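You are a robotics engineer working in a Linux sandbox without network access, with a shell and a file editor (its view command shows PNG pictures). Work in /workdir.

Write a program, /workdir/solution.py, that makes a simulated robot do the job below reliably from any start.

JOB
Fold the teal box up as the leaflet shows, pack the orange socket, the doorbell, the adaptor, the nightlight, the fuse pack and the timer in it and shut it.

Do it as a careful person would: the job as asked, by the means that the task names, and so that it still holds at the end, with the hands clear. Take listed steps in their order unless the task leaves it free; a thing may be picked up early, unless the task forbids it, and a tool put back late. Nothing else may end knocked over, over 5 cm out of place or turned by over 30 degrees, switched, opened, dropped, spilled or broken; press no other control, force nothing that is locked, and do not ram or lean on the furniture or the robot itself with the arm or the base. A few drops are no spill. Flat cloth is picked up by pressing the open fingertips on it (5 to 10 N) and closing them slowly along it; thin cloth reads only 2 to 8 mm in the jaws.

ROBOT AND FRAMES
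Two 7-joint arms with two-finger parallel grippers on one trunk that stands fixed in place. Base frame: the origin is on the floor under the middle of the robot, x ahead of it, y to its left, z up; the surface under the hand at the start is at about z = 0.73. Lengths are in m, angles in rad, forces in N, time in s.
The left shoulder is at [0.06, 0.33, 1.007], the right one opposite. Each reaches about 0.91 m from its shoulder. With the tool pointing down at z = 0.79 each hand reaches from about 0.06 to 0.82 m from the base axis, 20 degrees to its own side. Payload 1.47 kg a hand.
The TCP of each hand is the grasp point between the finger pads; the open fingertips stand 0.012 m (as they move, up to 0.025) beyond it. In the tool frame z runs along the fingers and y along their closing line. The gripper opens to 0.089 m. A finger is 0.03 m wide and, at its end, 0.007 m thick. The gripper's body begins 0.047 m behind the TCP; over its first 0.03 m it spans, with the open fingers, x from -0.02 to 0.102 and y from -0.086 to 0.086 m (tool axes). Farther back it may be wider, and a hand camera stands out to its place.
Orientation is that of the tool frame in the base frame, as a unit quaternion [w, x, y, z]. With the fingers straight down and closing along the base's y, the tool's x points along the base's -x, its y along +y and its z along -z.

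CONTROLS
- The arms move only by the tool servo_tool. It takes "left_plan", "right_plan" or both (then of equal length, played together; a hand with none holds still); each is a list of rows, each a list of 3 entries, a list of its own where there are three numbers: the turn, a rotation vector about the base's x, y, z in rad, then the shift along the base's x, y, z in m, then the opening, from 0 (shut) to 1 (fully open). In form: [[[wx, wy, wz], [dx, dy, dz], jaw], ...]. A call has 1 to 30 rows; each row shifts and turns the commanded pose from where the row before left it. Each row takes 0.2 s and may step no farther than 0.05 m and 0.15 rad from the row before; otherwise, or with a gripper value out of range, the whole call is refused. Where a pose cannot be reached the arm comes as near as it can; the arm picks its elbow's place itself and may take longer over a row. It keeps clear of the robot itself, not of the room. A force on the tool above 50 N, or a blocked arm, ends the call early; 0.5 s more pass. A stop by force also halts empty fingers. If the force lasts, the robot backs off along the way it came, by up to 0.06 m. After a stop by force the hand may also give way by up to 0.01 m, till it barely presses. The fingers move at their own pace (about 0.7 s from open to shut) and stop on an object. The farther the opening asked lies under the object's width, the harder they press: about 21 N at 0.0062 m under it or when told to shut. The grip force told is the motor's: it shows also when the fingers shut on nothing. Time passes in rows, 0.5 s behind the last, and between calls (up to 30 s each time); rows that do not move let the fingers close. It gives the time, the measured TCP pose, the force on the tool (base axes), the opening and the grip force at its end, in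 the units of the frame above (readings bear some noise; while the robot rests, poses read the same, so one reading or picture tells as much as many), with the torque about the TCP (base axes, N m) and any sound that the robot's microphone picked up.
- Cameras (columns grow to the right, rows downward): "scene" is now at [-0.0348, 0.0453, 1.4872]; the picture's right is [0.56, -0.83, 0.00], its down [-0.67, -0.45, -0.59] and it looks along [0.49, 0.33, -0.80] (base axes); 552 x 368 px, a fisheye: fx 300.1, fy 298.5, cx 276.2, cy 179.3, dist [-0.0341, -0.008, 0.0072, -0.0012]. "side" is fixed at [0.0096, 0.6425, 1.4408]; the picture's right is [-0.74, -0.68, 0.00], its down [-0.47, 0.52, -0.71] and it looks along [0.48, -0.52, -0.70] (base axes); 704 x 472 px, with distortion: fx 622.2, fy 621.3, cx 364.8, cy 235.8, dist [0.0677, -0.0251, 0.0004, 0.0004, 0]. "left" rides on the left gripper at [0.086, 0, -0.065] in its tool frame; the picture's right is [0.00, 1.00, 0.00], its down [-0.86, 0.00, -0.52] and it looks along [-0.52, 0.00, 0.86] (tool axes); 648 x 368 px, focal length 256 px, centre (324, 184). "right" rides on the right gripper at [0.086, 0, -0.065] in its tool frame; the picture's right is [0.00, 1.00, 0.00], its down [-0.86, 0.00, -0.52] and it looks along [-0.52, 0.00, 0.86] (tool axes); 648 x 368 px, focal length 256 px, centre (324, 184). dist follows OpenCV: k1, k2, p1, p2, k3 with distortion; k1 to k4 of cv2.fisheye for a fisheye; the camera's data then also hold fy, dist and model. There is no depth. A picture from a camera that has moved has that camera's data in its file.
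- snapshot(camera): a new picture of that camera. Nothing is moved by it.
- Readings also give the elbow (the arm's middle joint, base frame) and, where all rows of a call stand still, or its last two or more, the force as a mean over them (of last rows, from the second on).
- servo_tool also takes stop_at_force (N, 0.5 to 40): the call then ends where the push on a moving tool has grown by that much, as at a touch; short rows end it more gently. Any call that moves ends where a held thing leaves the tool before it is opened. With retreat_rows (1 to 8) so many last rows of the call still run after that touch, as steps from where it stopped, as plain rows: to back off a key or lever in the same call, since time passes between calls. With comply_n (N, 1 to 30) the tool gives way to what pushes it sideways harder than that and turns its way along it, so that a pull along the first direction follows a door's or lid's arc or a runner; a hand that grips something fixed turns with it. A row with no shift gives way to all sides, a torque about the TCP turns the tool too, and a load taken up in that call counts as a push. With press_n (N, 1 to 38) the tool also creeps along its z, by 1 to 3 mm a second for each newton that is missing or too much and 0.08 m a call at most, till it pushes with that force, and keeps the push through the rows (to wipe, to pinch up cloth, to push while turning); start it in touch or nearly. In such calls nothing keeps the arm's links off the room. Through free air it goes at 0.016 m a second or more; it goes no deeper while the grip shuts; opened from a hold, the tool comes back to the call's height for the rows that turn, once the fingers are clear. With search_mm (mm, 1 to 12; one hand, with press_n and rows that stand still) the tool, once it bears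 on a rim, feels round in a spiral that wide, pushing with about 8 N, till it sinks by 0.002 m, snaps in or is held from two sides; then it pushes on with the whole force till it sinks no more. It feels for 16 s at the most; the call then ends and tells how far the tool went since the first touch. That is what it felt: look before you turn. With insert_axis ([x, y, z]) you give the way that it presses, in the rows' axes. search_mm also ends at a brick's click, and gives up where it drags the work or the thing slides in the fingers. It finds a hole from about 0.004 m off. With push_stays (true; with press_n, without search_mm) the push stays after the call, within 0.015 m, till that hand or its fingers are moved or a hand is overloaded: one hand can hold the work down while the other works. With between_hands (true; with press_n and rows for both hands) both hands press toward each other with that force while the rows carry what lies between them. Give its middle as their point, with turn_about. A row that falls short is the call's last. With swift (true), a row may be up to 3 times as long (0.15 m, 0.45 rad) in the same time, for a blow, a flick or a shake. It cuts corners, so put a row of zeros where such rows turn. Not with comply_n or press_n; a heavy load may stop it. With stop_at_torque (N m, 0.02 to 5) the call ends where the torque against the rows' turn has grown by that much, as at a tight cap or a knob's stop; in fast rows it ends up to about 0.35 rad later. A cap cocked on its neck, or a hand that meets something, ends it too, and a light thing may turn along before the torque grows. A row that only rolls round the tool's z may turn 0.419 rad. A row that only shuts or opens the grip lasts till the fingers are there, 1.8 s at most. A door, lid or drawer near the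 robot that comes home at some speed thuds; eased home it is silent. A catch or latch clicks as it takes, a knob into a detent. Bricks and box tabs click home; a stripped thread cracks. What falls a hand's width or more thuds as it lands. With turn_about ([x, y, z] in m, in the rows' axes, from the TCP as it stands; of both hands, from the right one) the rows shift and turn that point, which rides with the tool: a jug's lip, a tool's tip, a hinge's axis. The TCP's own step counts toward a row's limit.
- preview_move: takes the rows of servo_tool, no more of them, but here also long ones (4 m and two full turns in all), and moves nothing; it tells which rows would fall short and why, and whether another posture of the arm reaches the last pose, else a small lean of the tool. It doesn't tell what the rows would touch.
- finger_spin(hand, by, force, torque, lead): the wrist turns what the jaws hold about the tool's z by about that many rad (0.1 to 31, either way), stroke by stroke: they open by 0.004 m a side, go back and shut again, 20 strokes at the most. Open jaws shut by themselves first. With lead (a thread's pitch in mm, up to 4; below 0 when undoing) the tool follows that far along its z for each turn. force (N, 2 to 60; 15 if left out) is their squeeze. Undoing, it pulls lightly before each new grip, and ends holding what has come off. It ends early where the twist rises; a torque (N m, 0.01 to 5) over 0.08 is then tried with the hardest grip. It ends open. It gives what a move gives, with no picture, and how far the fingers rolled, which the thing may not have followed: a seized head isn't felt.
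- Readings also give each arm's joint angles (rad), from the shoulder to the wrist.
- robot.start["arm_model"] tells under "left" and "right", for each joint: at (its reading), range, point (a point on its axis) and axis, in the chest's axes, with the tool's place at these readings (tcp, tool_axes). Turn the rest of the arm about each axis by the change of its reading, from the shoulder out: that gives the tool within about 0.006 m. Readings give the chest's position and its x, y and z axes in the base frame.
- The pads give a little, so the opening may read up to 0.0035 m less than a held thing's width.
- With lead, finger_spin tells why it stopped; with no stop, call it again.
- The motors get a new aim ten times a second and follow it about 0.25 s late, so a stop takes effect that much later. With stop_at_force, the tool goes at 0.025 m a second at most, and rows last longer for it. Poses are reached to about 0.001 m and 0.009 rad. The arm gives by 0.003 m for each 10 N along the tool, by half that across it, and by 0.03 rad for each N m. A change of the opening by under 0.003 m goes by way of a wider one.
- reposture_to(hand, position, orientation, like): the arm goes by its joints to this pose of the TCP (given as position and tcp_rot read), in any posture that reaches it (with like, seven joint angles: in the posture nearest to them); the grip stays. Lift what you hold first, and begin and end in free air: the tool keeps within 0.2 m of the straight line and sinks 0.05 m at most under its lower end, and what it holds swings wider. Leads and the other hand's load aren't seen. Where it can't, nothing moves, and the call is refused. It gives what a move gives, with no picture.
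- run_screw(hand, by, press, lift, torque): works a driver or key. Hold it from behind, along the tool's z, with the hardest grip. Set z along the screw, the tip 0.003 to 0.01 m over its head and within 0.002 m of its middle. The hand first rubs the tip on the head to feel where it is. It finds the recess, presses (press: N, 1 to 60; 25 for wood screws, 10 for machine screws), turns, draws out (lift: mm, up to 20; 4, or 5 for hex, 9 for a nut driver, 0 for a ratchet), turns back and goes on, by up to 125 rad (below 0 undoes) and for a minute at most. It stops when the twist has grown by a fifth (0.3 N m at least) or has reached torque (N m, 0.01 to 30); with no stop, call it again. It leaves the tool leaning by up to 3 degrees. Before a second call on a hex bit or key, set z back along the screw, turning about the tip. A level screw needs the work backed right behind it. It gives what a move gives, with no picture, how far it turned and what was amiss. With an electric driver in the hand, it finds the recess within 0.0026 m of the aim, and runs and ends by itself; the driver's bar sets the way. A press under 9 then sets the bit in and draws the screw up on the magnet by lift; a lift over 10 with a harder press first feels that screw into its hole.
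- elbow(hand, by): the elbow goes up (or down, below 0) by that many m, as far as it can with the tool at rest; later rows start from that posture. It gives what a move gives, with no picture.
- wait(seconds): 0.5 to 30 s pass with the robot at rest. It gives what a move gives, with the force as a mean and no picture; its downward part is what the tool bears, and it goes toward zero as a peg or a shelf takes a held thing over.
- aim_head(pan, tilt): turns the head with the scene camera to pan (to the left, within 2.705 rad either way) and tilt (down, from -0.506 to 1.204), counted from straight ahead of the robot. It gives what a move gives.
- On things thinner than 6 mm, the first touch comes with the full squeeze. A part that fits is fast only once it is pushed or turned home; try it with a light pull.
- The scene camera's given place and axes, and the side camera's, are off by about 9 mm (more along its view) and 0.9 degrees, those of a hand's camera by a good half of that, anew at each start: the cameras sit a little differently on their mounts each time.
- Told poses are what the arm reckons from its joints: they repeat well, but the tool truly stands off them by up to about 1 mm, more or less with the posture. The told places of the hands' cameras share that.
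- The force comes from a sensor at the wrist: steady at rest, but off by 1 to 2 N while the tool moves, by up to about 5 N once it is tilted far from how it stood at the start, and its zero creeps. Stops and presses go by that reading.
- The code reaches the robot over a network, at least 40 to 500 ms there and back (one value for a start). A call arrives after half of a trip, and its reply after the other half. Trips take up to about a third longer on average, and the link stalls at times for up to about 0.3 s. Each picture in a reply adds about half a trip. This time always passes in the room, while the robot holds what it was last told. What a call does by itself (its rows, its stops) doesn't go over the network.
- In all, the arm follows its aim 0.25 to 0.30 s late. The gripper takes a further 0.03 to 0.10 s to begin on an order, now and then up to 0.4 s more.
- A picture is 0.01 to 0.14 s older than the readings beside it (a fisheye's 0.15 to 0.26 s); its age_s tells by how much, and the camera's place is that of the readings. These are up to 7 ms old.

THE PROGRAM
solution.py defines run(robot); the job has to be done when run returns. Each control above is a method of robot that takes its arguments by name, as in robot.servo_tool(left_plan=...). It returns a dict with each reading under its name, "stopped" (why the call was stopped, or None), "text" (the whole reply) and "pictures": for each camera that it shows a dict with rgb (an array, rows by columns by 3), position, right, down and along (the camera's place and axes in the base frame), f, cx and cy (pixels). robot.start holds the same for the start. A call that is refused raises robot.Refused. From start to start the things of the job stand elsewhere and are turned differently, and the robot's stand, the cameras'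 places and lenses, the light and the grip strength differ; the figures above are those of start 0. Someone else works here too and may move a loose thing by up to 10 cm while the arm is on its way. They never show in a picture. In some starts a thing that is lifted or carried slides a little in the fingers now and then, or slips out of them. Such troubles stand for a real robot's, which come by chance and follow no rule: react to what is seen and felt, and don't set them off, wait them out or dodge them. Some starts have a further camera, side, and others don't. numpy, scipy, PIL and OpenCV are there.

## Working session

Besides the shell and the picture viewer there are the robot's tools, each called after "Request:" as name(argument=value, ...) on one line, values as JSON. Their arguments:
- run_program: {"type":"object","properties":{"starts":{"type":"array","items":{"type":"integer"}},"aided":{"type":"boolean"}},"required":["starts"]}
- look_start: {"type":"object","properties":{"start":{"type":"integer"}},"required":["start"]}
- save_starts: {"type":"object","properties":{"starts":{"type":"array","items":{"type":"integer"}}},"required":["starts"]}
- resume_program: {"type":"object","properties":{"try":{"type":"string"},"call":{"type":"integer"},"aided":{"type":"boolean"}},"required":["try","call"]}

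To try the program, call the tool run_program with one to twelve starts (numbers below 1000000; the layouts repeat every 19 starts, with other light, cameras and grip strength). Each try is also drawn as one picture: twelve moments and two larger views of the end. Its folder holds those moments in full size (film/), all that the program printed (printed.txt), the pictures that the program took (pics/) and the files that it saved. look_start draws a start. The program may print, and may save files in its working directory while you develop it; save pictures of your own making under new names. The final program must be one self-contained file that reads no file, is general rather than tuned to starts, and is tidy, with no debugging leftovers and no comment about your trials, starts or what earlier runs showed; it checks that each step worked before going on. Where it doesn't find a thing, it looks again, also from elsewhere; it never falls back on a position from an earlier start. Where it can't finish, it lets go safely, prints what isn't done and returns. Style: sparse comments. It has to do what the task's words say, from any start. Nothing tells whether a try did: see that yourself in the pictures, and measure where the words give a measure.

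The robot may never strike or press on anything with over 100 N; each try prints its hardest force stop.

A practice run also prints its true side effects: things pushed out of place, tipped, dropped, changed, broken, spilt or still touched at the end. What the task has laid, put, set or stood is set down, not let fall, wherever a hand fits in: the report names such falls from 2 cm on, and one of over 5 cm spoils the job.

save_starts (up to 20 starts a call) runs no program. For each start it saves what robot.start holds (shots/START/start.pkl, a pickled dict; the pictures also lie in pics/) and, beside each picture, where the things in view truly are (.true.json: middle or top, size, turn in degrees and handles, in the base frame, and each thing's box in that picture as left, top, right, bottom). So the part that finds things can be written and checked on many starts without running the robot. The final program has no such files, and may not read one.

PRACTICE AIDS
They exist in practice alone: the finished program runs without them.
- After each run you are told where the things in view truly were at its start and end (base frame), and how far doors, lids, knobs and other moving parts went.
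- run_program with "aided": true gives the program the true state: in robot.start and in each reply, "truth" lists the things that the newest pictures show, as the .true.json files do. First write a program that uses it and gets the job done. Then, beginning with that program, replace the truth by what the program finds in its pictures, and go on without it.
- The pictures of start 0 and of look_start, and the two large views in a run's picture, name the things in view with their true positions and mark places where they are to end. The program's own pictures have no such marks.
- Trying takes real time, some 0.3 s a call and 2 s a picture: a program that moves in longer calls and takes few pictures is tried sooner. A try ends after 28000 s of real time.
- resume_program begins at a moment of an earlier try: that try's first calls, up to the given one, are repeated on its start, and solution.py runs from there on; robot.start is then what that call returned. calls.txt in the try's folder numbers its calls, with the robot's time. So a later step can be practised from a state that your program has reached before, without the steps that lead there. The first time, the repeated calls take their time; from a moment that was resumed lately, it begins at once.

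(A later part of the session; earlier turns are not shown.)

```bash
cd /workdir; ls; ls dev tmp
```

```text
__pycache__
dev
pics
runs
shots
solution.py
start0
tmp
dev:
L
cam.py
core.py
dbg.py
e1.py
e2.py
lib0.py
lid.py
lid_old.py
mk
s1.py
see.py
show.py
things.py

tmp:
a.png
b.png
fork.py
g.py
layout.py
m.py
o2.py
ortho.py
plan.py
plan0.png
plan1.png
plan2.py
scenes0.png
scenes12.png
scenes18.png
scenes6.png
t1.py
t2.py
t3.py
t4.py
tiles.pkl
```

```bash
cd /workdir; cat dev/core.py; cat dev/dbg.py; cat dev/mk; cat dev/L
```

```text
import re
import time
from collections import namedtuple
from functools import cached_property

import cv2
import numpy as np
from scipy.optimize import least_squares
from scipy.spatial.transform import Rotation

HANDS = ('left', 'right')
SIDE = {'left': 1, 'right': -1}
FULL_GAP = 88.8
TABLE = 0.73

Pose = namedtuple('Pose', 'p axes gap')


class Failed(Exception):
    pass


def sin(a):
    return np.sin(np.radians(a))


def cos(a):
    return np.cos(np.radians(a))


def turn(x=0., y=0., z=0.):
    return Rotation.from_rotvec(np.radians([x, y, z])).as_matrix()


def aim(az, lean_x=0., lean_y=0.):
    """Axes of a hand that points down, its camera at azimuth az, its wrist leaning along x and y."""
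    return turn(-lean_y, lean_x) @ turn(z=az) @ np.diag([1., -1., -1.])


def tip_depth(gap):
    """How far the fingertips stand beyond the TCP, in mm."""
    return np.sqrt(55 ** 2 - (gap / 2 - 8.9) ** 2) - 30


class Frame:
    """A frame whose own coordinates are in mm."""

    def __init__(self, origin, axes):
        self.origin, self.axes = np.array(origin, float), axes

    @classmethod
    def on_table(cls, x, y, yaw):
        return cls((x, y, TABLE), turn(z=yaw))

    @property
    def yaw(self):
        return np.degrees(np.arctan2(self.axes[1, 0], self.axes[0, 0]))

    def point(self, p):
        return self.origin + np.asarray(p, float) @ self.axes.T / 1000

    def local(self, p):
        return (np.asarray(p) - self.origin) @ self.axes * 1000

    def sub(self, p, axes=np.eye(3)):
        return Frame(self.point(p), self.axes @ axes)

    def swung(self, p, axes):
        """This frame, turned about its point p."""
        return self.sub(p, axes).sub(-np.asarray(p, float))

    def pose(self, p, axes, gap=0., at=(0, 0, 0), grip=False):
        """The pose that has the point `at` of the hand, counted from the middle of its fingertips, at p."""
        axes = self.axes @ axes
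        off = np.array([at[0], at[1], at[2] + tip_depth(gap)]) / 1000
        return Pose(self.point(p) - axes @ off, axes, 0. if grip else gap)


def angles_of(hand, pose):
    """Inverse of aim, with the azimuth on the turn that the wrist can reach."""
    up = -pose.axes[:, 2]
    flat = np.hypot(up[0], up[1])
    lean = up[:2] / max(flat, 1e-9) * np.degrees(np.arctan2(flat, up[2]))
    x = turn(-lean[1], lean[0]).T @ pose.axes[:, 0]
    arm = pose.p + 0.247 * up - (0.06, 0.33 * SIDE[hand], 0)
    middle = np.degrees(np.arctan2(arm[1], arm[0]))
    az = (np.degrees(np.arctan2(x[1], x[0])) - middle + 180) % 360 - 180 + middle
    return np.array([az, *lean])


class Arms:
    def __init__(self, robot):
        self.robot, self.state, self.heard, self.at = robot, robot.start, '', {}
        for hand in HANDS:
            self.at[hand] = self.measured(hand)

    def measured(self, hand):
        w, x, y, z = self.state[hand + '_tcp_rot']
        gap = self.at[hand].gap if hand in self.at else min(self.gap(hand), FULL_GAP)
        return Pose(np.array(self.state[hand + '_position']), Rotation.from_quat([x, y, z, w]).as_matrix(), gap)

    def gap(self, hand):
        return self.state[hand + '_finger_gap'] * 1000

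    def force(self, hand):
        return np.array(self.state[hand + '_ft_force'])

    def shifted(self, hand, by=(0, 0, 0), gap=None):
        now = self.at[hand]
        return Pose(now.p + np.asarray(by) / 1000, now.axes, now.gap if gap is None else gap)

    def spread(self, ways, step):
        """The poses of each row. Ways of equal length keep in step."""
        legs = {}
        for hand, way in ways.items():
            ends = [self.at[hand]] + way
            turns = [angles_of(hand, pose) for pose in ends]
            legs[hand] = [(a.p, b.p, s, t, b.gap) for a, b, s, t in zip(ends, ends[1:], turns, turns[1:])]
        counts = {hand: [int(np.ceil(max(1, np.linalg.norm(q - p) * 1000 / step,
                                         (abs(t[0] - s[0]) + np.linalg.norm((t - s)[1:])) / 8.1) - 1e-6))
                         for p, q, s, t, _ in leg] for hand, leg in legs.items()}
        if len({len(c) for c in counts.values()}) == 1:
            counts = dict.fromkeys(counts, np.max(list(counts.values()), axis=0))
        return {hand: [Pose(p + (q - p) * k / n, aim(*(s + (t - s) * k / n)), gap)
                       for (p, q, s, t, gap), n in zip(leg, counts[hand]) for k in range(1, n + 1)]
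                for hand, leg in legs.items()}

    def rows(self, hand, poses):
        return [[Rotation.from_matrix(b.axes @ a.axes.T).as_rotvec().tolist(), (b.p - a.p).tolist(),
                 float(np.clip(b.gap / FULL_GAP, 0, 1))] for a, b in zip([self.at[hand]] + poses, poses)]

    def move(self, step=40., rest=1, **options):
        """Follows the ways given as left= and right=. Tells whether a touch ended the move."""
        ways = {hand: options.pop(hand) for hand in HANDS if hand in options}
        ways = {hand: [way] if isinstance(way, Pose) else list(way) for hand, way in ways.items()}
        todo = self.spread(ways, step)
        length = max(map(len, todo.values())) + rest
        todo = {hand: poses + poses[-1:] * (length - len(poses)) for hand, poses in todo.items()}
        self.heard, hitches = '', 0
        while any(todo.values()):
            self.state = self.robot.servo_tool(
                **{hand + '_plan': self.rows(hand, poses[:30]) for hand, poses in todo.items()}, **options)
            text, stopped = self.state['text'], self.state['stopped']
            self.heard += ' '.join(re.findall(r'heard: (.*)', text))
            row = re.search(r'stopped in row (\d+)', text)
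            done = int(row.group(1)) if stopped and row else 30
            for hand, poses in todo.items():
                self.at[hand] = poses[:done][-1]
                if stopped or hand + ' hand out of reach' in text:
                    self.at[hand] = self.measured(hand)
            if stopped and 'held thing' in text and hitches < 12:
                hitches += 1
                todo = self.spread({hand: poses[max(done - 2, 0):] or poses[-1:] for hand, poses in todo.items()}, 48)
                length = max(map(len, todo.values()))
                todo = {hand: poses + poses[-1:] * (length - len(poses)) for hand, poses in todo.items()}
                continue
            if stopped and 'stop_at_force' in options and 'as much as was asked' in text:
                return True
            if stopped:
                raise Failed('a move was stopped: ' + str(stopped))
            for hand, poses in todo.items():
                if np.linalg.norm(self.at[hand].p - poses[:30][-1].p) > 0.004:
                    raise Failed(f'the {hand} hand cannot reach its place')
            todo = {hand: poses[30:] for hand, poses in todo.items()}
        return False

    def jaws(self, rest=2, **gaps):
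        self.move(rest=rest, **{hand: self.shifted(hand, gap=gap) for hand, gap in gaps.items()})

    def wait(self, seconds):
        self.state = self.robot.wait(seconds=seconds)

# ---- development aids
np.set_printoptions(precision=4, suppress=True, linewidth=200)
def log(*a):
    with open('log.txt','a') as f: print(*a,file=f)
class Dbg(Arms):
    def __init__(s,robot):
        super().__init__(robot); s.truth={}; s.take(robot.start); s.F=Frame((0,0,TABLE),np.eye(3))
        for h in HANDS:
            if s.state[h+'_gripper_force']>10: s.at[h]=s.at[h]._replace(gap=0.)
    def take(s,r):
        d={t['name']:t for t in r.get('truth',[])}; s.truth.update(d); return d
    def box(s):
        b=s.truth['teal box']; s.F=Frame.on_table(*b['centre'][:2],b['yaw']%360-180); return s.F
    def move(s,tag='',**k):
        hands=[h for h in HANDS if h in k]
        try: return super().move(**k)
        finally: s.rep(tag,hands)
    def rep(s,tag,hands=HANDS):
        st=s.state; t=f"[{st['time_s']:.1f}] {tag}"
        for h in hands:
            p=s.F.local(st[h+'_position'])
            t+=f" |{h[0]} {p.round(1)} e{(p-s.F.local(s.at[h].p)).round(1)} F{(s.force(h)@s.F.axes).round(1)} gap {s.gap(h):.1f}"
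        for l in st['text'].split('\n'):
            if 'out of reach' in l or not l.startswith(('left','right','time','chest','head','truth')): t+=' || '+('touch' if 'as much as was asked' in l else l[:170])
        log(t)
    def look(s,*cams):
        seen={}
        for c in cams or ('side',):
            try: seen.update(s.take(s.robot.snapshot(camera=c)))
            except s.robot.Refused: pass
        b=s.truth.get('teal box')
        if b: log('    ',b['centre'],b['yaw'],b['tilt'],' '.join(f"{''.join(w[0] for w in n.split()[2:])}={t['now']}" for n,t in sorted(seen.items()) if 'now' in t and abs(t['now'])>0.5))
#!/bin/bash
cd /workdir; cat dev/core.py dev/dbg.py "$@" > solution.py; python3 -m py_compile solution.py
#!/bin/bash
d=$(ls -d /workdir/runs/* | tail -1); cat $d/log.txt | cut -c1-${1:-220} | sed 's/  */ /g; s/\[ /[/g'; tail -5 $d/printed.txt; date
```

```bash
cd /workdir; cat dev/see.py; cat dev/things.py
```

```text
def sample(image, uv):
    flat = uv.reshape(-1, 2).astype(np.float32)
    rows = np.resize(flat, (len(flat) // 1024 + 1, 1024, 2))
    values = cv2.remap(image, rows, None, cv2.INTER_LINEAR)
    return values.reshape(-1)[:len(flat)].reshape(uv.shape[:-1])


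def unit(v):
    return v / (np.linalg.norm(v, axis=-1, keepdims=True) + 1e-12)


def disc(size):
    return cv2.getStructuringElement(cv2.MORPH_ELLIPSE, (size, size))


class View:
    """A hand camera's picture. `mount` corrects the told place of the camera, in mm and degrees."""

    def __init__(self, hand, picture, mount):
        self.hand, self.f, self.centre = hand, picture['f'], np.array([picture['cx'], picture['cy']]) - 0.5
        self.told = Frame(picture['position'], np.stack([picture[k] for k in ('right', 'down', 'along')], 1))
        self.remount(mount)
        self.rgb = cv2.GaussianBlur(picture['rgb'].astype(np.float32), (0, 0), 0.6)
        r, g, b = cv2.split(self.rgb)
        self.green = g - r
        self.teal = np.minimum(g - r, 2 * (1.25 * g - b)) / (g + r + 12)
        dark = (self.rgb.max(2) < 62) & (self.teal < 0.08)
        thick = cv2.morphologyEx(dark.astype(np.uint8), cv2.MORPH_OPEN, disc(9))
        self.clear = cv2.erode(1 - thick, disc(9), borderValue=0).astype(np.float32)

    def remount(self, mount):
        self.eye = self.told.sub(mount[:3], turn(*mount[3:]))

    def pixels(self, points):
        p = self.eye.local(points)
        return self.centre + self.f * p[..., :2] / np.maximum(p[..., 2:], 1)

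    @cached_property
    def colours(self):
        """A map for each colour, above 0 where it shows, judged against the table top nearby."""
        r, g, b = cv2.split(self.rgb)
        hue = (g - b) / np.maximum(r - b, 1)
        woody = (r - b > 35) & (hue > 0.15) & (hue < 0.52)
        usual = np.median(self.rgb[woody], 0) if woody.sum() > 2000 else (165., 102., 66.)
        wood = np.where(woody[..., None], self.rgb, usual)[4::8, 4::8].astype(np.uint8)
        r0, g0, b0 = cv2.split(cv2.resize(cv2.medianBlur(wood, 25).astype(np.float32), r.shape[::-1]))
        warm = (r + g - 2 * b) / (r + g + b + 90) * (r0 + g0 + b0 + 90) / (r0 + g0 - 2 * b0)
        red = (r - g) / (r + g + 16)
        cold = np.minimum(0.5 - warm, 4 * (0.08 - self.teal))
        blue = np.minimum(b - r - 25, b - 1.2 * g) / 100
        dull = np.minimum.reduce([cold, 4 * (0.08 - red), -blue])
        maps = dict(cold=cold, blue=blue,
                    orange=np.minimum(np.minimum((r - g) / (r0 - g0), (r - b) / (r0 - b0)) - 1.22, r / r0 - 0.9),
                    yellow=np.minimum.reduce([3 * (hue - 0.57), (r - b - 42) / 50, red * 10 + 0.4]),
                    pink=np.minimum.reduce([cold, 5 * (red - 0.055), r / r0 - 0.8]),
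                    white=np.minimum.reduce([dull, 5 * (0.055 - red), g / g0 - 1.45]),
                    grey=np.minimum(dull, r / r0 - 0.55),
                    black=np.minimum.reduce([cold, 0.78 - r / r0, -blue]),
                    gold=np.minimum.reduce([3 * (hue - 0.52), (r - b - 25) / 50, r / r0 - 0.9]))
        maps['wood'] = np.minimum.reduce([warm - 0.4, 3 * (0.56 - hue), (r - b - 25) / 50, -maps['orange']])
        return {name: level.astype(np.float32) for name, level in maps.items()}

    def vote(self, colour, points):
        """1 where the colour shows, -1 where it doesn't, 0 beyond the picture."""
        return np.clip(8 * sample(self.colours[colour], self.pixels(points)), -1, 1)

    def edges(self, uv, outward, reach, of_card):
        """How far along `outward` the card ends, or else the colour changes; nan where it doesn't."""
        steps = np.arange(-reach - 2, reach + 2.1, 0.5)
        line = uv[:, None] + outward[:, None] * steps[:, None]
        if of_card:
            green, teal = sample(self.green, line), sample(self.teal, line) > 0.12
            drop = np.roll(green, 1, 1) - np.roll(green, -1, 1)
            peak = np.roll(teal, 4, 1) & ~(np.roll(teal, -2, 1) & np.roll(teal, -4, 1)) & (drop > 0)
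        else:
            rgb = np.stack([sample(channel, line) for channel in cv2.split(self.rgb)], -1)
            drop = np.linalg.norm(np.roll(rgb, 1, 1) - np.roll(rgb, -1, 1), axis=2)
            peak = drop > 8
        peak &= (drop >= np.roll(drop, 1, 1)) & (drop > np.roll(drop, -1, 1)) & (np.abs(steps) <= reach)
        best = np.argmax(peak * drop / (1 + (steps / reach) ** 2 * 2), 1)
        k = np.arange(len(uv))
        before, top, after = (drop[k, np.clip(best + d, 0, len(steps) - 1)] for d in (-1, 0, 1))
        offset = steps[best] + 0.25 * (after - before) / np.maximum(2 * top - before - after, 1e-6)
        return np.where(peak.any(1), offset, np.nan)


def mirrored(half):
    return half + [(-u, v) for u, v in half[::-1]]


def panels():
    """name: (parent, direction in which it leaves its hinge, outline on the flat blank from the hinge on)"""
    table = {'base': (None, None, mirrored([(91.5, -74), (91.5, 74.5)])),
             'front': ('base', (0, 1), mirrored([(92.8, 74.5), (92.8, 123.5)])),
             'top': ('front', (0, 1), mirrored([(88.7, 123.5), (88.7, 129.5)])),
             'inner': ('top', (0, 1), mirrored([(88.7, 129.5), (85.7, 176.5)])),
             'back': ('base', (0, -1), mirrored([(90.7, -74), (90.7, -123)])),
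             'lid': ('back', (0, -1), mirrored([(87, -123), (87, -261.6)])),
             'flap': ('lid', (0, -1), mirrored([(82, -261.6), (70, -301.6)]))}
    wing = [(0, 7), (9, 9), (16, 14), (23, 21), (32, 34), (40.5, 52), (40.5, 116), (0, 131.5)]
    for su in (1, -1):
        table['side', su] = 'base', (su, 0), [(su * u, v) for u, v in ((91.5, -71), (140, -71), (140, 71), (91.5, 71))]
        table['wing', su] = 'lid', (su, 0), [(su * (87 + r), -123 - s) for r, s in wing]
        for sv, tip in ((1, 130.2), (-1, 127.3)):
            outline = (95, 71), (95, tip), (128.7, tip), (138.2, tip - 20), (138.2, 71)
            table['ear', su, sv] = ('side', su), (0, sv), [(su * u, sv * v) for u, v in outline]
    return table


class Panel:
    def __init__(self, name, parent, away, outline):
        self.parent, self.corners = parent, np.array(outline, float)
        self.hinge = np.array([*outline[0], 1.5])
        self.axis = np.array([away[1], -away[0], 0.]) if parent else None
        sides = np.roll(self.corners, -1, 0) - self.corners
        self.normals = unit(sides[:, ::-1] * (1, -1))
        self.normals *= np.sign(np.sum(self.normals * (self.corners - self.corners.mean(0)), 1))[:, None]
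        self.bounds = np.sum(self.normals * self.corners, 1)
        rim = [(*(corner + side * t), 1.5, *normal, 0)
               for corner, side, normal, length in zip(self.corners, sides, self.normals, np.linalg.norm(sides, axis=1))
               for t in np.linspace(0, 1, int(length / 5) + 2)[1:-1]]
        self.rim, self.out = np.array(rim)[:, :3], np.array(rim)[:, 3:]
        if name == 'inner':
            self.rim[(self.out[:, 1] > 0.9) & (abs(abs(self.rim[:, 0]) - 49.5) < 16.5), 1] += 3
        grid = np.mgrid[-135:136:18, -297:176:18].reshape(2, -1).T
        self.spots = np.array([(*p, 1.5) for p in grid[self.holds(grid, 3)]]).reshape(-1, 3)

    def holds(self, points, margin=0.):
        return np.all(points[:, :2] @ self.normals.T <= self.bounds - margin, 1)


PANELS = {name: Panel(name, *rest) for name, rest in panels().items()}
for _panel in PANELS.values():
    _beyond = _panel.rim + 0.4 * _panel.out
    _panel.cut = ~np.any([other.holds(_beyond) for other in PANELS.values()], 0)


class Card:
    """The box at some stage of folding: the frame of its base and the angle of each panel to its parent."""

    def __init__(self, box, angles=None):
        self.box, self.angles = box, {**dict.fromkeys(PANELS, 0.), **(angles or {})}
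        self.frames = {}
        for name, panel in PANELS.items():
            parent = self.frames.get(panel.parent, box)
            angle = self.angles[name]
            self.frames[name] = parent.swung(panel.hinge, turn(*panel.axis * angle)) if angle else parent

    def bent(self, angles):
        return Card(self.box, {**self.angles, **angles})

    def moved(self, u, v, yaw):
        return Card(self.box.sub((u, v, 0), turn(z=yaw)), self.angles)

    def hits(self, eye, points):
        """Where each ray from the eye first meets a panel, as a share of the way to its point."""
        first = np.full(len(points), np.inf)
        for name, frame in self.frames.items():
            start = frame.local(eye)
            ray = frame.local(points) - start
            t = ((3 if start[2] > 1.5 else 0) - start[2]) / np.where(ray[:, 2] == 0, 1e-9, ray[:, 2])
            met = (t > 0) & (t < first) & PANELS[name].holds(start + t[:, None] * ray)
            first[met] = t[met]
        return first

    def outline(self, view):
        """The rim points at which teal should end in this view: panel, place on it, pixel and way out."""
        eye, parts = view.eye.origin, []
        for name, frame in self.frames.items():
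            panel, seen_from = PANELS[name], frame.local(eye)
            face = np.array([0, 0, np.sign(seen_from[2] - 1.5) * 1.5])
            rim, out, along = panel.rim + face, panel.out, np.cross(panel.out, (0, 0, 1))
            lit = panel.cut & (np.sum(unit(seen_from - rim) * out, 1) > 0.35)
            probes = frame.point(np.stack([rim, rim + along, rim - 4 * out, rim + 2.5 * out, rim - 1.5 * face]))
            parts.append((np.full(len(rim), list(PANELS).index(name)), rim, lit, probes.transpose(1, 0, 2)))
        owner, rim, lit, probes = (np.concatenate(part) for part in zip(*parts))
        uv, ahead, inner = (view.pixels(probes[:, k]) for k in range(3))
        outward = unit((ahead - uv)[:, ::-1] * (1, -1))
        depth = np.sum((uv - inner) * outward, 1)
        outward *= np.sign(depth)[:, None]
        on_face, within, beyond, strip = (self.hits(eye, probes[:, k]) for k in (0, 2, 3, 4))
        used = (abs(depth) > 1.2) & (sample(view.clear, uv) > 0.9) & (on_face > 0.995) & (within > 0.995)
        used &= np.isinf(beyond) | (lit & (strip > 0.999))
        return owner[used], rim[used], uv[used], outward[used]

    def places(self, owner, rim):
        frames = list(self.frames.values())
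        origins, axes = np.array([f.origin for f in frames]), np.array([f.axes for f in frames])
        return origins[owner] + np.einsum('nij,nj->ni', axes[owner], rim) / 1000

    def match(self, view, reach):
        owner, rim, uv, outward = self.outline(view)
        if not len(owner):
            return owner, rim, uv, outward, np.zeros(0)
        return owner, rim, uv, outward, view.edges(uv, outward, reach, True)

    def support(self, views, names=PANELS, reach=2):
        """How many of the expected rim points of these panels are seen, and how many are expected."""
        wanted = [list(PANELS).index(name) for name in names]
        offsets = np.concatenate([m[4][np.isin(m[0], wanted)] for m in (self.match(v, reach) for v in views)])
        return np.sum(np.isfinite(offsets)), len(offsets)

    def fitted(self, views, free=(), mounts=None, reaches=(10, 5, 3)):
        """Fits the place, the angles named in `free` and, if given, the cameras' mounts."""
        hands, free = list(mounts or ()), list(free)

        def build(x):
            for view in views if hands else ():
                view.remount(x[3 + len(free):].reshape(-1, 6)[hands.index(view.hand)])
            return self.moved(*x[:3]).bent(dict(zip(free, x[3:])))

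        def errors(x):
            card = build(x)
            parts = [np.sum((view.pixels(card.places(owner, rim)) - uv) * outward, 1) - offset
                     for view, (owner, rim, uv, outward, offset) in zip(views, matches)]
            return np.concatenate(parts + [(x - first) / spread])

        x = np.concatenate([np.zeros(3), [self.angles[name] for name in free], *(mounts[hand] for hand in hands)])
        first = np.concatenate([x[:3 + len(free)], np.zeros(6 * len(hands))])
        spread = np.array([50.] * 3 + [15.] * len(free) + [6, 6, 10, 0.6, 0.6, 0.6] * len(hands))
        for reach in reaches:
            card = build(x)
            matches = [[part[np.isfinite(m[4])] for part in m] for m in (card.match(view, reach) for view in views)]
            x = least_squares(errors, x, loss='cauchy', f_scale=reach / 4, max_nfev=12, ftol=1e-4, x_scale='jac').x
        for k, hand in enumerate(hands):
            mounts[hand] = x[3 + len(free):].reshape(-1, 6)[k]
        return build(x)

    def scanned(self, views, name, angles):
        """The card with this panel at that of the angles which the views bear out best."""
        family = [name]
        for other, panel in PANELS.items():
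            family += [other] if panel.parent in family else []

        def merit(card):
            seen, expected = card.support(views, family, 3)
            return seen - 0.5 * expected
        return max((self.bent({name: angle}) for angle in angles), key=merit)

    def searched(self, views, span, swing):
        """The place within span mm and swing degrees at which the card covers the teal in the views best."""
        faces = np.concatenate([self.frames[name].point(panel.spots) for name, panel in PANELS.items()])
        around = np.concatenate([self.frames[name].point((panel.rim + 9 * panel.out)[::2])
                                 for name, panel in PANELS.items()])
        shifts = np.mgrid[-span:span:17j, -span:span:17j, 0:1].reshape(3, -1).T
        yaws, best = np.linspace(-swing, swing, 2 * int(swing / 6 + 3) + 1), []
        sets = []
        for view in views:
            ring = around[np.isinf(self.hits(view.eye.origin, around))]
            signs = np.concatenate([np.ones(len(faces)), -np.ones(len(ring))])
            level = np.clip((view.teal - 0.12) * 10, -1, 1) * view.clear
            sets.append((view, self.box.local(np.concatenate([faces, ring])), signs, cv2.blur(level, (5, 5))))
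        for yaw in yaws:
            merit = sum(sample(level, view.pixels(self.box.point(points @ turn(z=yaw).T + shifts[:, None]))) @ signs
                        for view, points, signs, level in sets)
            best.append((merit.max(), *shifts[merit.argmax(), :2], yaw))
        return self.moved(*max(best)[1:])


class Thing:
    """A block that lies flat. Its frame is under the middle of its body, with x along it, toward any pins."""

    def __init__(self, size, fillet, tint, patches, pins=0):
        self.length, self.width, self.height = size
        self.fillet, self.tint, self.pins = fillet, tint, pins
        half = np.array([self.length, self.width, 0]) / 2
        top = np.mgrid[-1:1:9j, -1:1:7j, 0:1].reshape(3, -1).T * (half - 3.5) + (0, 0, self.height)
        shades = np.array([patches(*p[:2]) for p in top])
        self.patches = {colour: top[shades == colour] for colour in sorted(set(shades)) if colour}
        self.mark = patches(self.length / 4, 0)
        rim = [(*(out * half + t * side), *out) for way, side in (np.eye(3)[[0, 1]], np.eye(3)[[1, 0]])
               for out in (way, -way) for t in np.linspace(-1, 1, 12) * (side @ half - 5)]
        self.rim, self.out = np.array(rim)[:, :3], np.array(rim)[:, 3:]

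    def contour(self, eye, beyond=0.):
        """The outline as seen from these places in the thing's frame: the foot of near sides, the top of far ones."""
        look = eye[..., None, :] - self.rim - (0, 0, self.height / 2)
        slope = np.arctan2(np.sum(look * self.out, -1), look[..., 2])[..., None]
        z = np.where(slope > 0, self.fillet, self.height - self.fillet) - self.fillet * np.sin(slope)
        return self.rim + (beyond + self.fillet * (np.cos(slope) - 1)) * self.out + z * (0, 0, 1)

    def merit(self, view, origins, axes):
        """How well the colours bear out the thing at each of these places; 1 at best."""
        def placed(points):
            return origins[:, None] + points @ axes.T / 1000
        top = np.concatenate([view.vote(colour, placed(points)) for colour, points in self.patches.items()], 1)
        around = view.vote(self.tint, placed(self.contour((view.eye.origin - origins) @ axes * 1000, 4)))
        return 0.6 * top.mean(1) - 0.4 * around.mean(1)

    def worth(self, view, frame):
        return self.merit(view, frame.origin[None], frame.axes)[0]

    def pin_merit(self, view, frame):
        pins = np.array([[(self.length / 2 + x, y + dy, 10) for dy in (-2, -1, 0, 1, 2)]
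                         for x in (6, 9, 12, 15) for y in (-9.5, 9.5)])
        between = np.array([(self.length / 2 + x, 0, 10) for x in (6, 9, 12, 15)])
        return (view.vote('gold', frame.point(pins)).max(1).mean() - view.vote('gold', frame.point(between)).mean()) / 2

    def fitted(self, view, frame):
        """The frame that fits the edges, and the share of them that is seen."""
        def errors(x):
            moved = frame.sub((*x[:2], 0), turn(z=x[2]))
            return np.append((np.sum((view.pixels(moved.point(rim)) - uv) * outward, 1) - offset)[seen], x / 20)

        for millimetres in (4, 2.5, 1.5):
            rim = self.contour(frame.local(view.eye.origin))
            near = rim[:, 2] < self.height / 2
            brow = self.rim - 0.3 * self.fillet * self.out + (0, 0, self.height - 0.3 * self.fillet)
            rim, out = np.vstack([rim, brow[near]]), np.vstack([self.out, self.out[near]])
            uv, ahead, outer = (view.pixels(frame.point(rim + d)) for d in (0, np.cross(out, (0, 0, 1)), out))
            outward = unit((ahead - uv)[:, ::-1] * (1, -1))
            reach = max(1.5, round(2 * millimetres * np.median(abs(np.sum((outer - uv) * outward, 1)))) / 2)
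            offset = view.edges(uv, outward, reach, False)
            seen = np.isfinite(offset)
            x = least_squares(errors, np.zeros(3), loss='cauchy', f_scale=reach / 3, max_nfev=10).x
            frame = frame.sub((*x[:2], 0), turn(z=x[2]))
        return frame, seen.mean()

    def near(self, view, point):
        """The best place for the thing around this point, and its merit."""
        frame = Frame(point, np.eye(3))
        for span, yaws in ((16, range(0, 360, 12)), (4, range(-12, 13, 3))):
            origins = frame.origin + np.mgrid[-span:span:9j, -span:span:9j, 0:1].reshape(3, -1).T / 1000
            merits = np.array([self.merit(view, origins, turn(z=frame.yaw + yaw)) for yaw in yaws])
            if merits.max() < 0.2:
                return 0., None
            turned, shifted = np.nonzero(merits > merits.max() - (0.02 if span < 16 else 1e-9))
            frame = Frame(origins[shifted].mean(0), turn(z=frame.yaw + np.mean(np.array(yaws)[turned[:1 if span == 16 else None]])))
        frame, seen = self.fitted(view, frame)
        if self.pins:
            turned = [frame.sub((0, 0, 0), turn(z=angle)) for angle in (0, 90, 180, 270)]
            frame, seen = self.fitted(view, max(turned, key=lambda f: self.worth(view, f) + self.pin_merit(view, f)))
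        return 0.7 * self.worth(view, frame) + 0.3 * seen, frame

    def find(self, view, allowed, floor=TABLE):
        """The likeliest place of the thing in this view among the points that `allowed` accepts, and its merit."""
        grid = np.mgrid[0.1:0.9:0.004, -0.6:0.7:0.004, 0:1].transpose(1, 2, 3, 0)[:, :, 0] + (0, 0, floor)
        marked = np.maximum(view.vote(self.mark, grid + (0, 0, self.height / 1000)), 0)
        peaks = (cv2.blur(marked, (6, 6)) - cv2.blur(marked, (30, 30))) * allowed(grid)
        found = [(0., None)]
        while len(found) < 9 and peaks.max() > 0.25 and found[-1][0] < 0.93:
            i, j = np.unravel_index(peaks.argmax(), peaks.shape)
            blob = np.zeros(peaks.shape, bool)
            blob[max(i - 12, 0):i + 13, max(j - 12, 0):j + 13] = True
            found.append(self.near(view, grid[blob & (peaks > 0.6 * peaks[i, j])].mean(0)))
            peaks[blob] = 0
        return max(found, key=lambda pair: pair[0])


def dial(x, y):
    return 'blue' if 8 < np.hypot(x, y) < 16 else 'grey' if np.hypot(x, y) > 22 else ''


THINGS = {
    'nightlight': Thing((42, 36, 20), 2.5, 'cold', lambda x, y: 'pink' if x > 3 else 'white' if x < -3 else '', 18),
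    'orange socket': Thing((90, 37, 21), 3, 'orange', lambda x, y: 'orange'),
    'doorbell': Thing((68, 30, 18), 3, 'cold', lambda x, y: 'white' if x > -5 or abs(y) > 10 else ''),
    'fuse pack': Thing((50, 34, 20), 0, 'yellow', lambda x, y: 'yellow'),
    'adaptor': Thing((36, 34, 20), 3, 'cold', lambda x, y: 'black', 18),
    'timer': Thing((44, 44, 18), 3, 'cold', dial, 18)}
```

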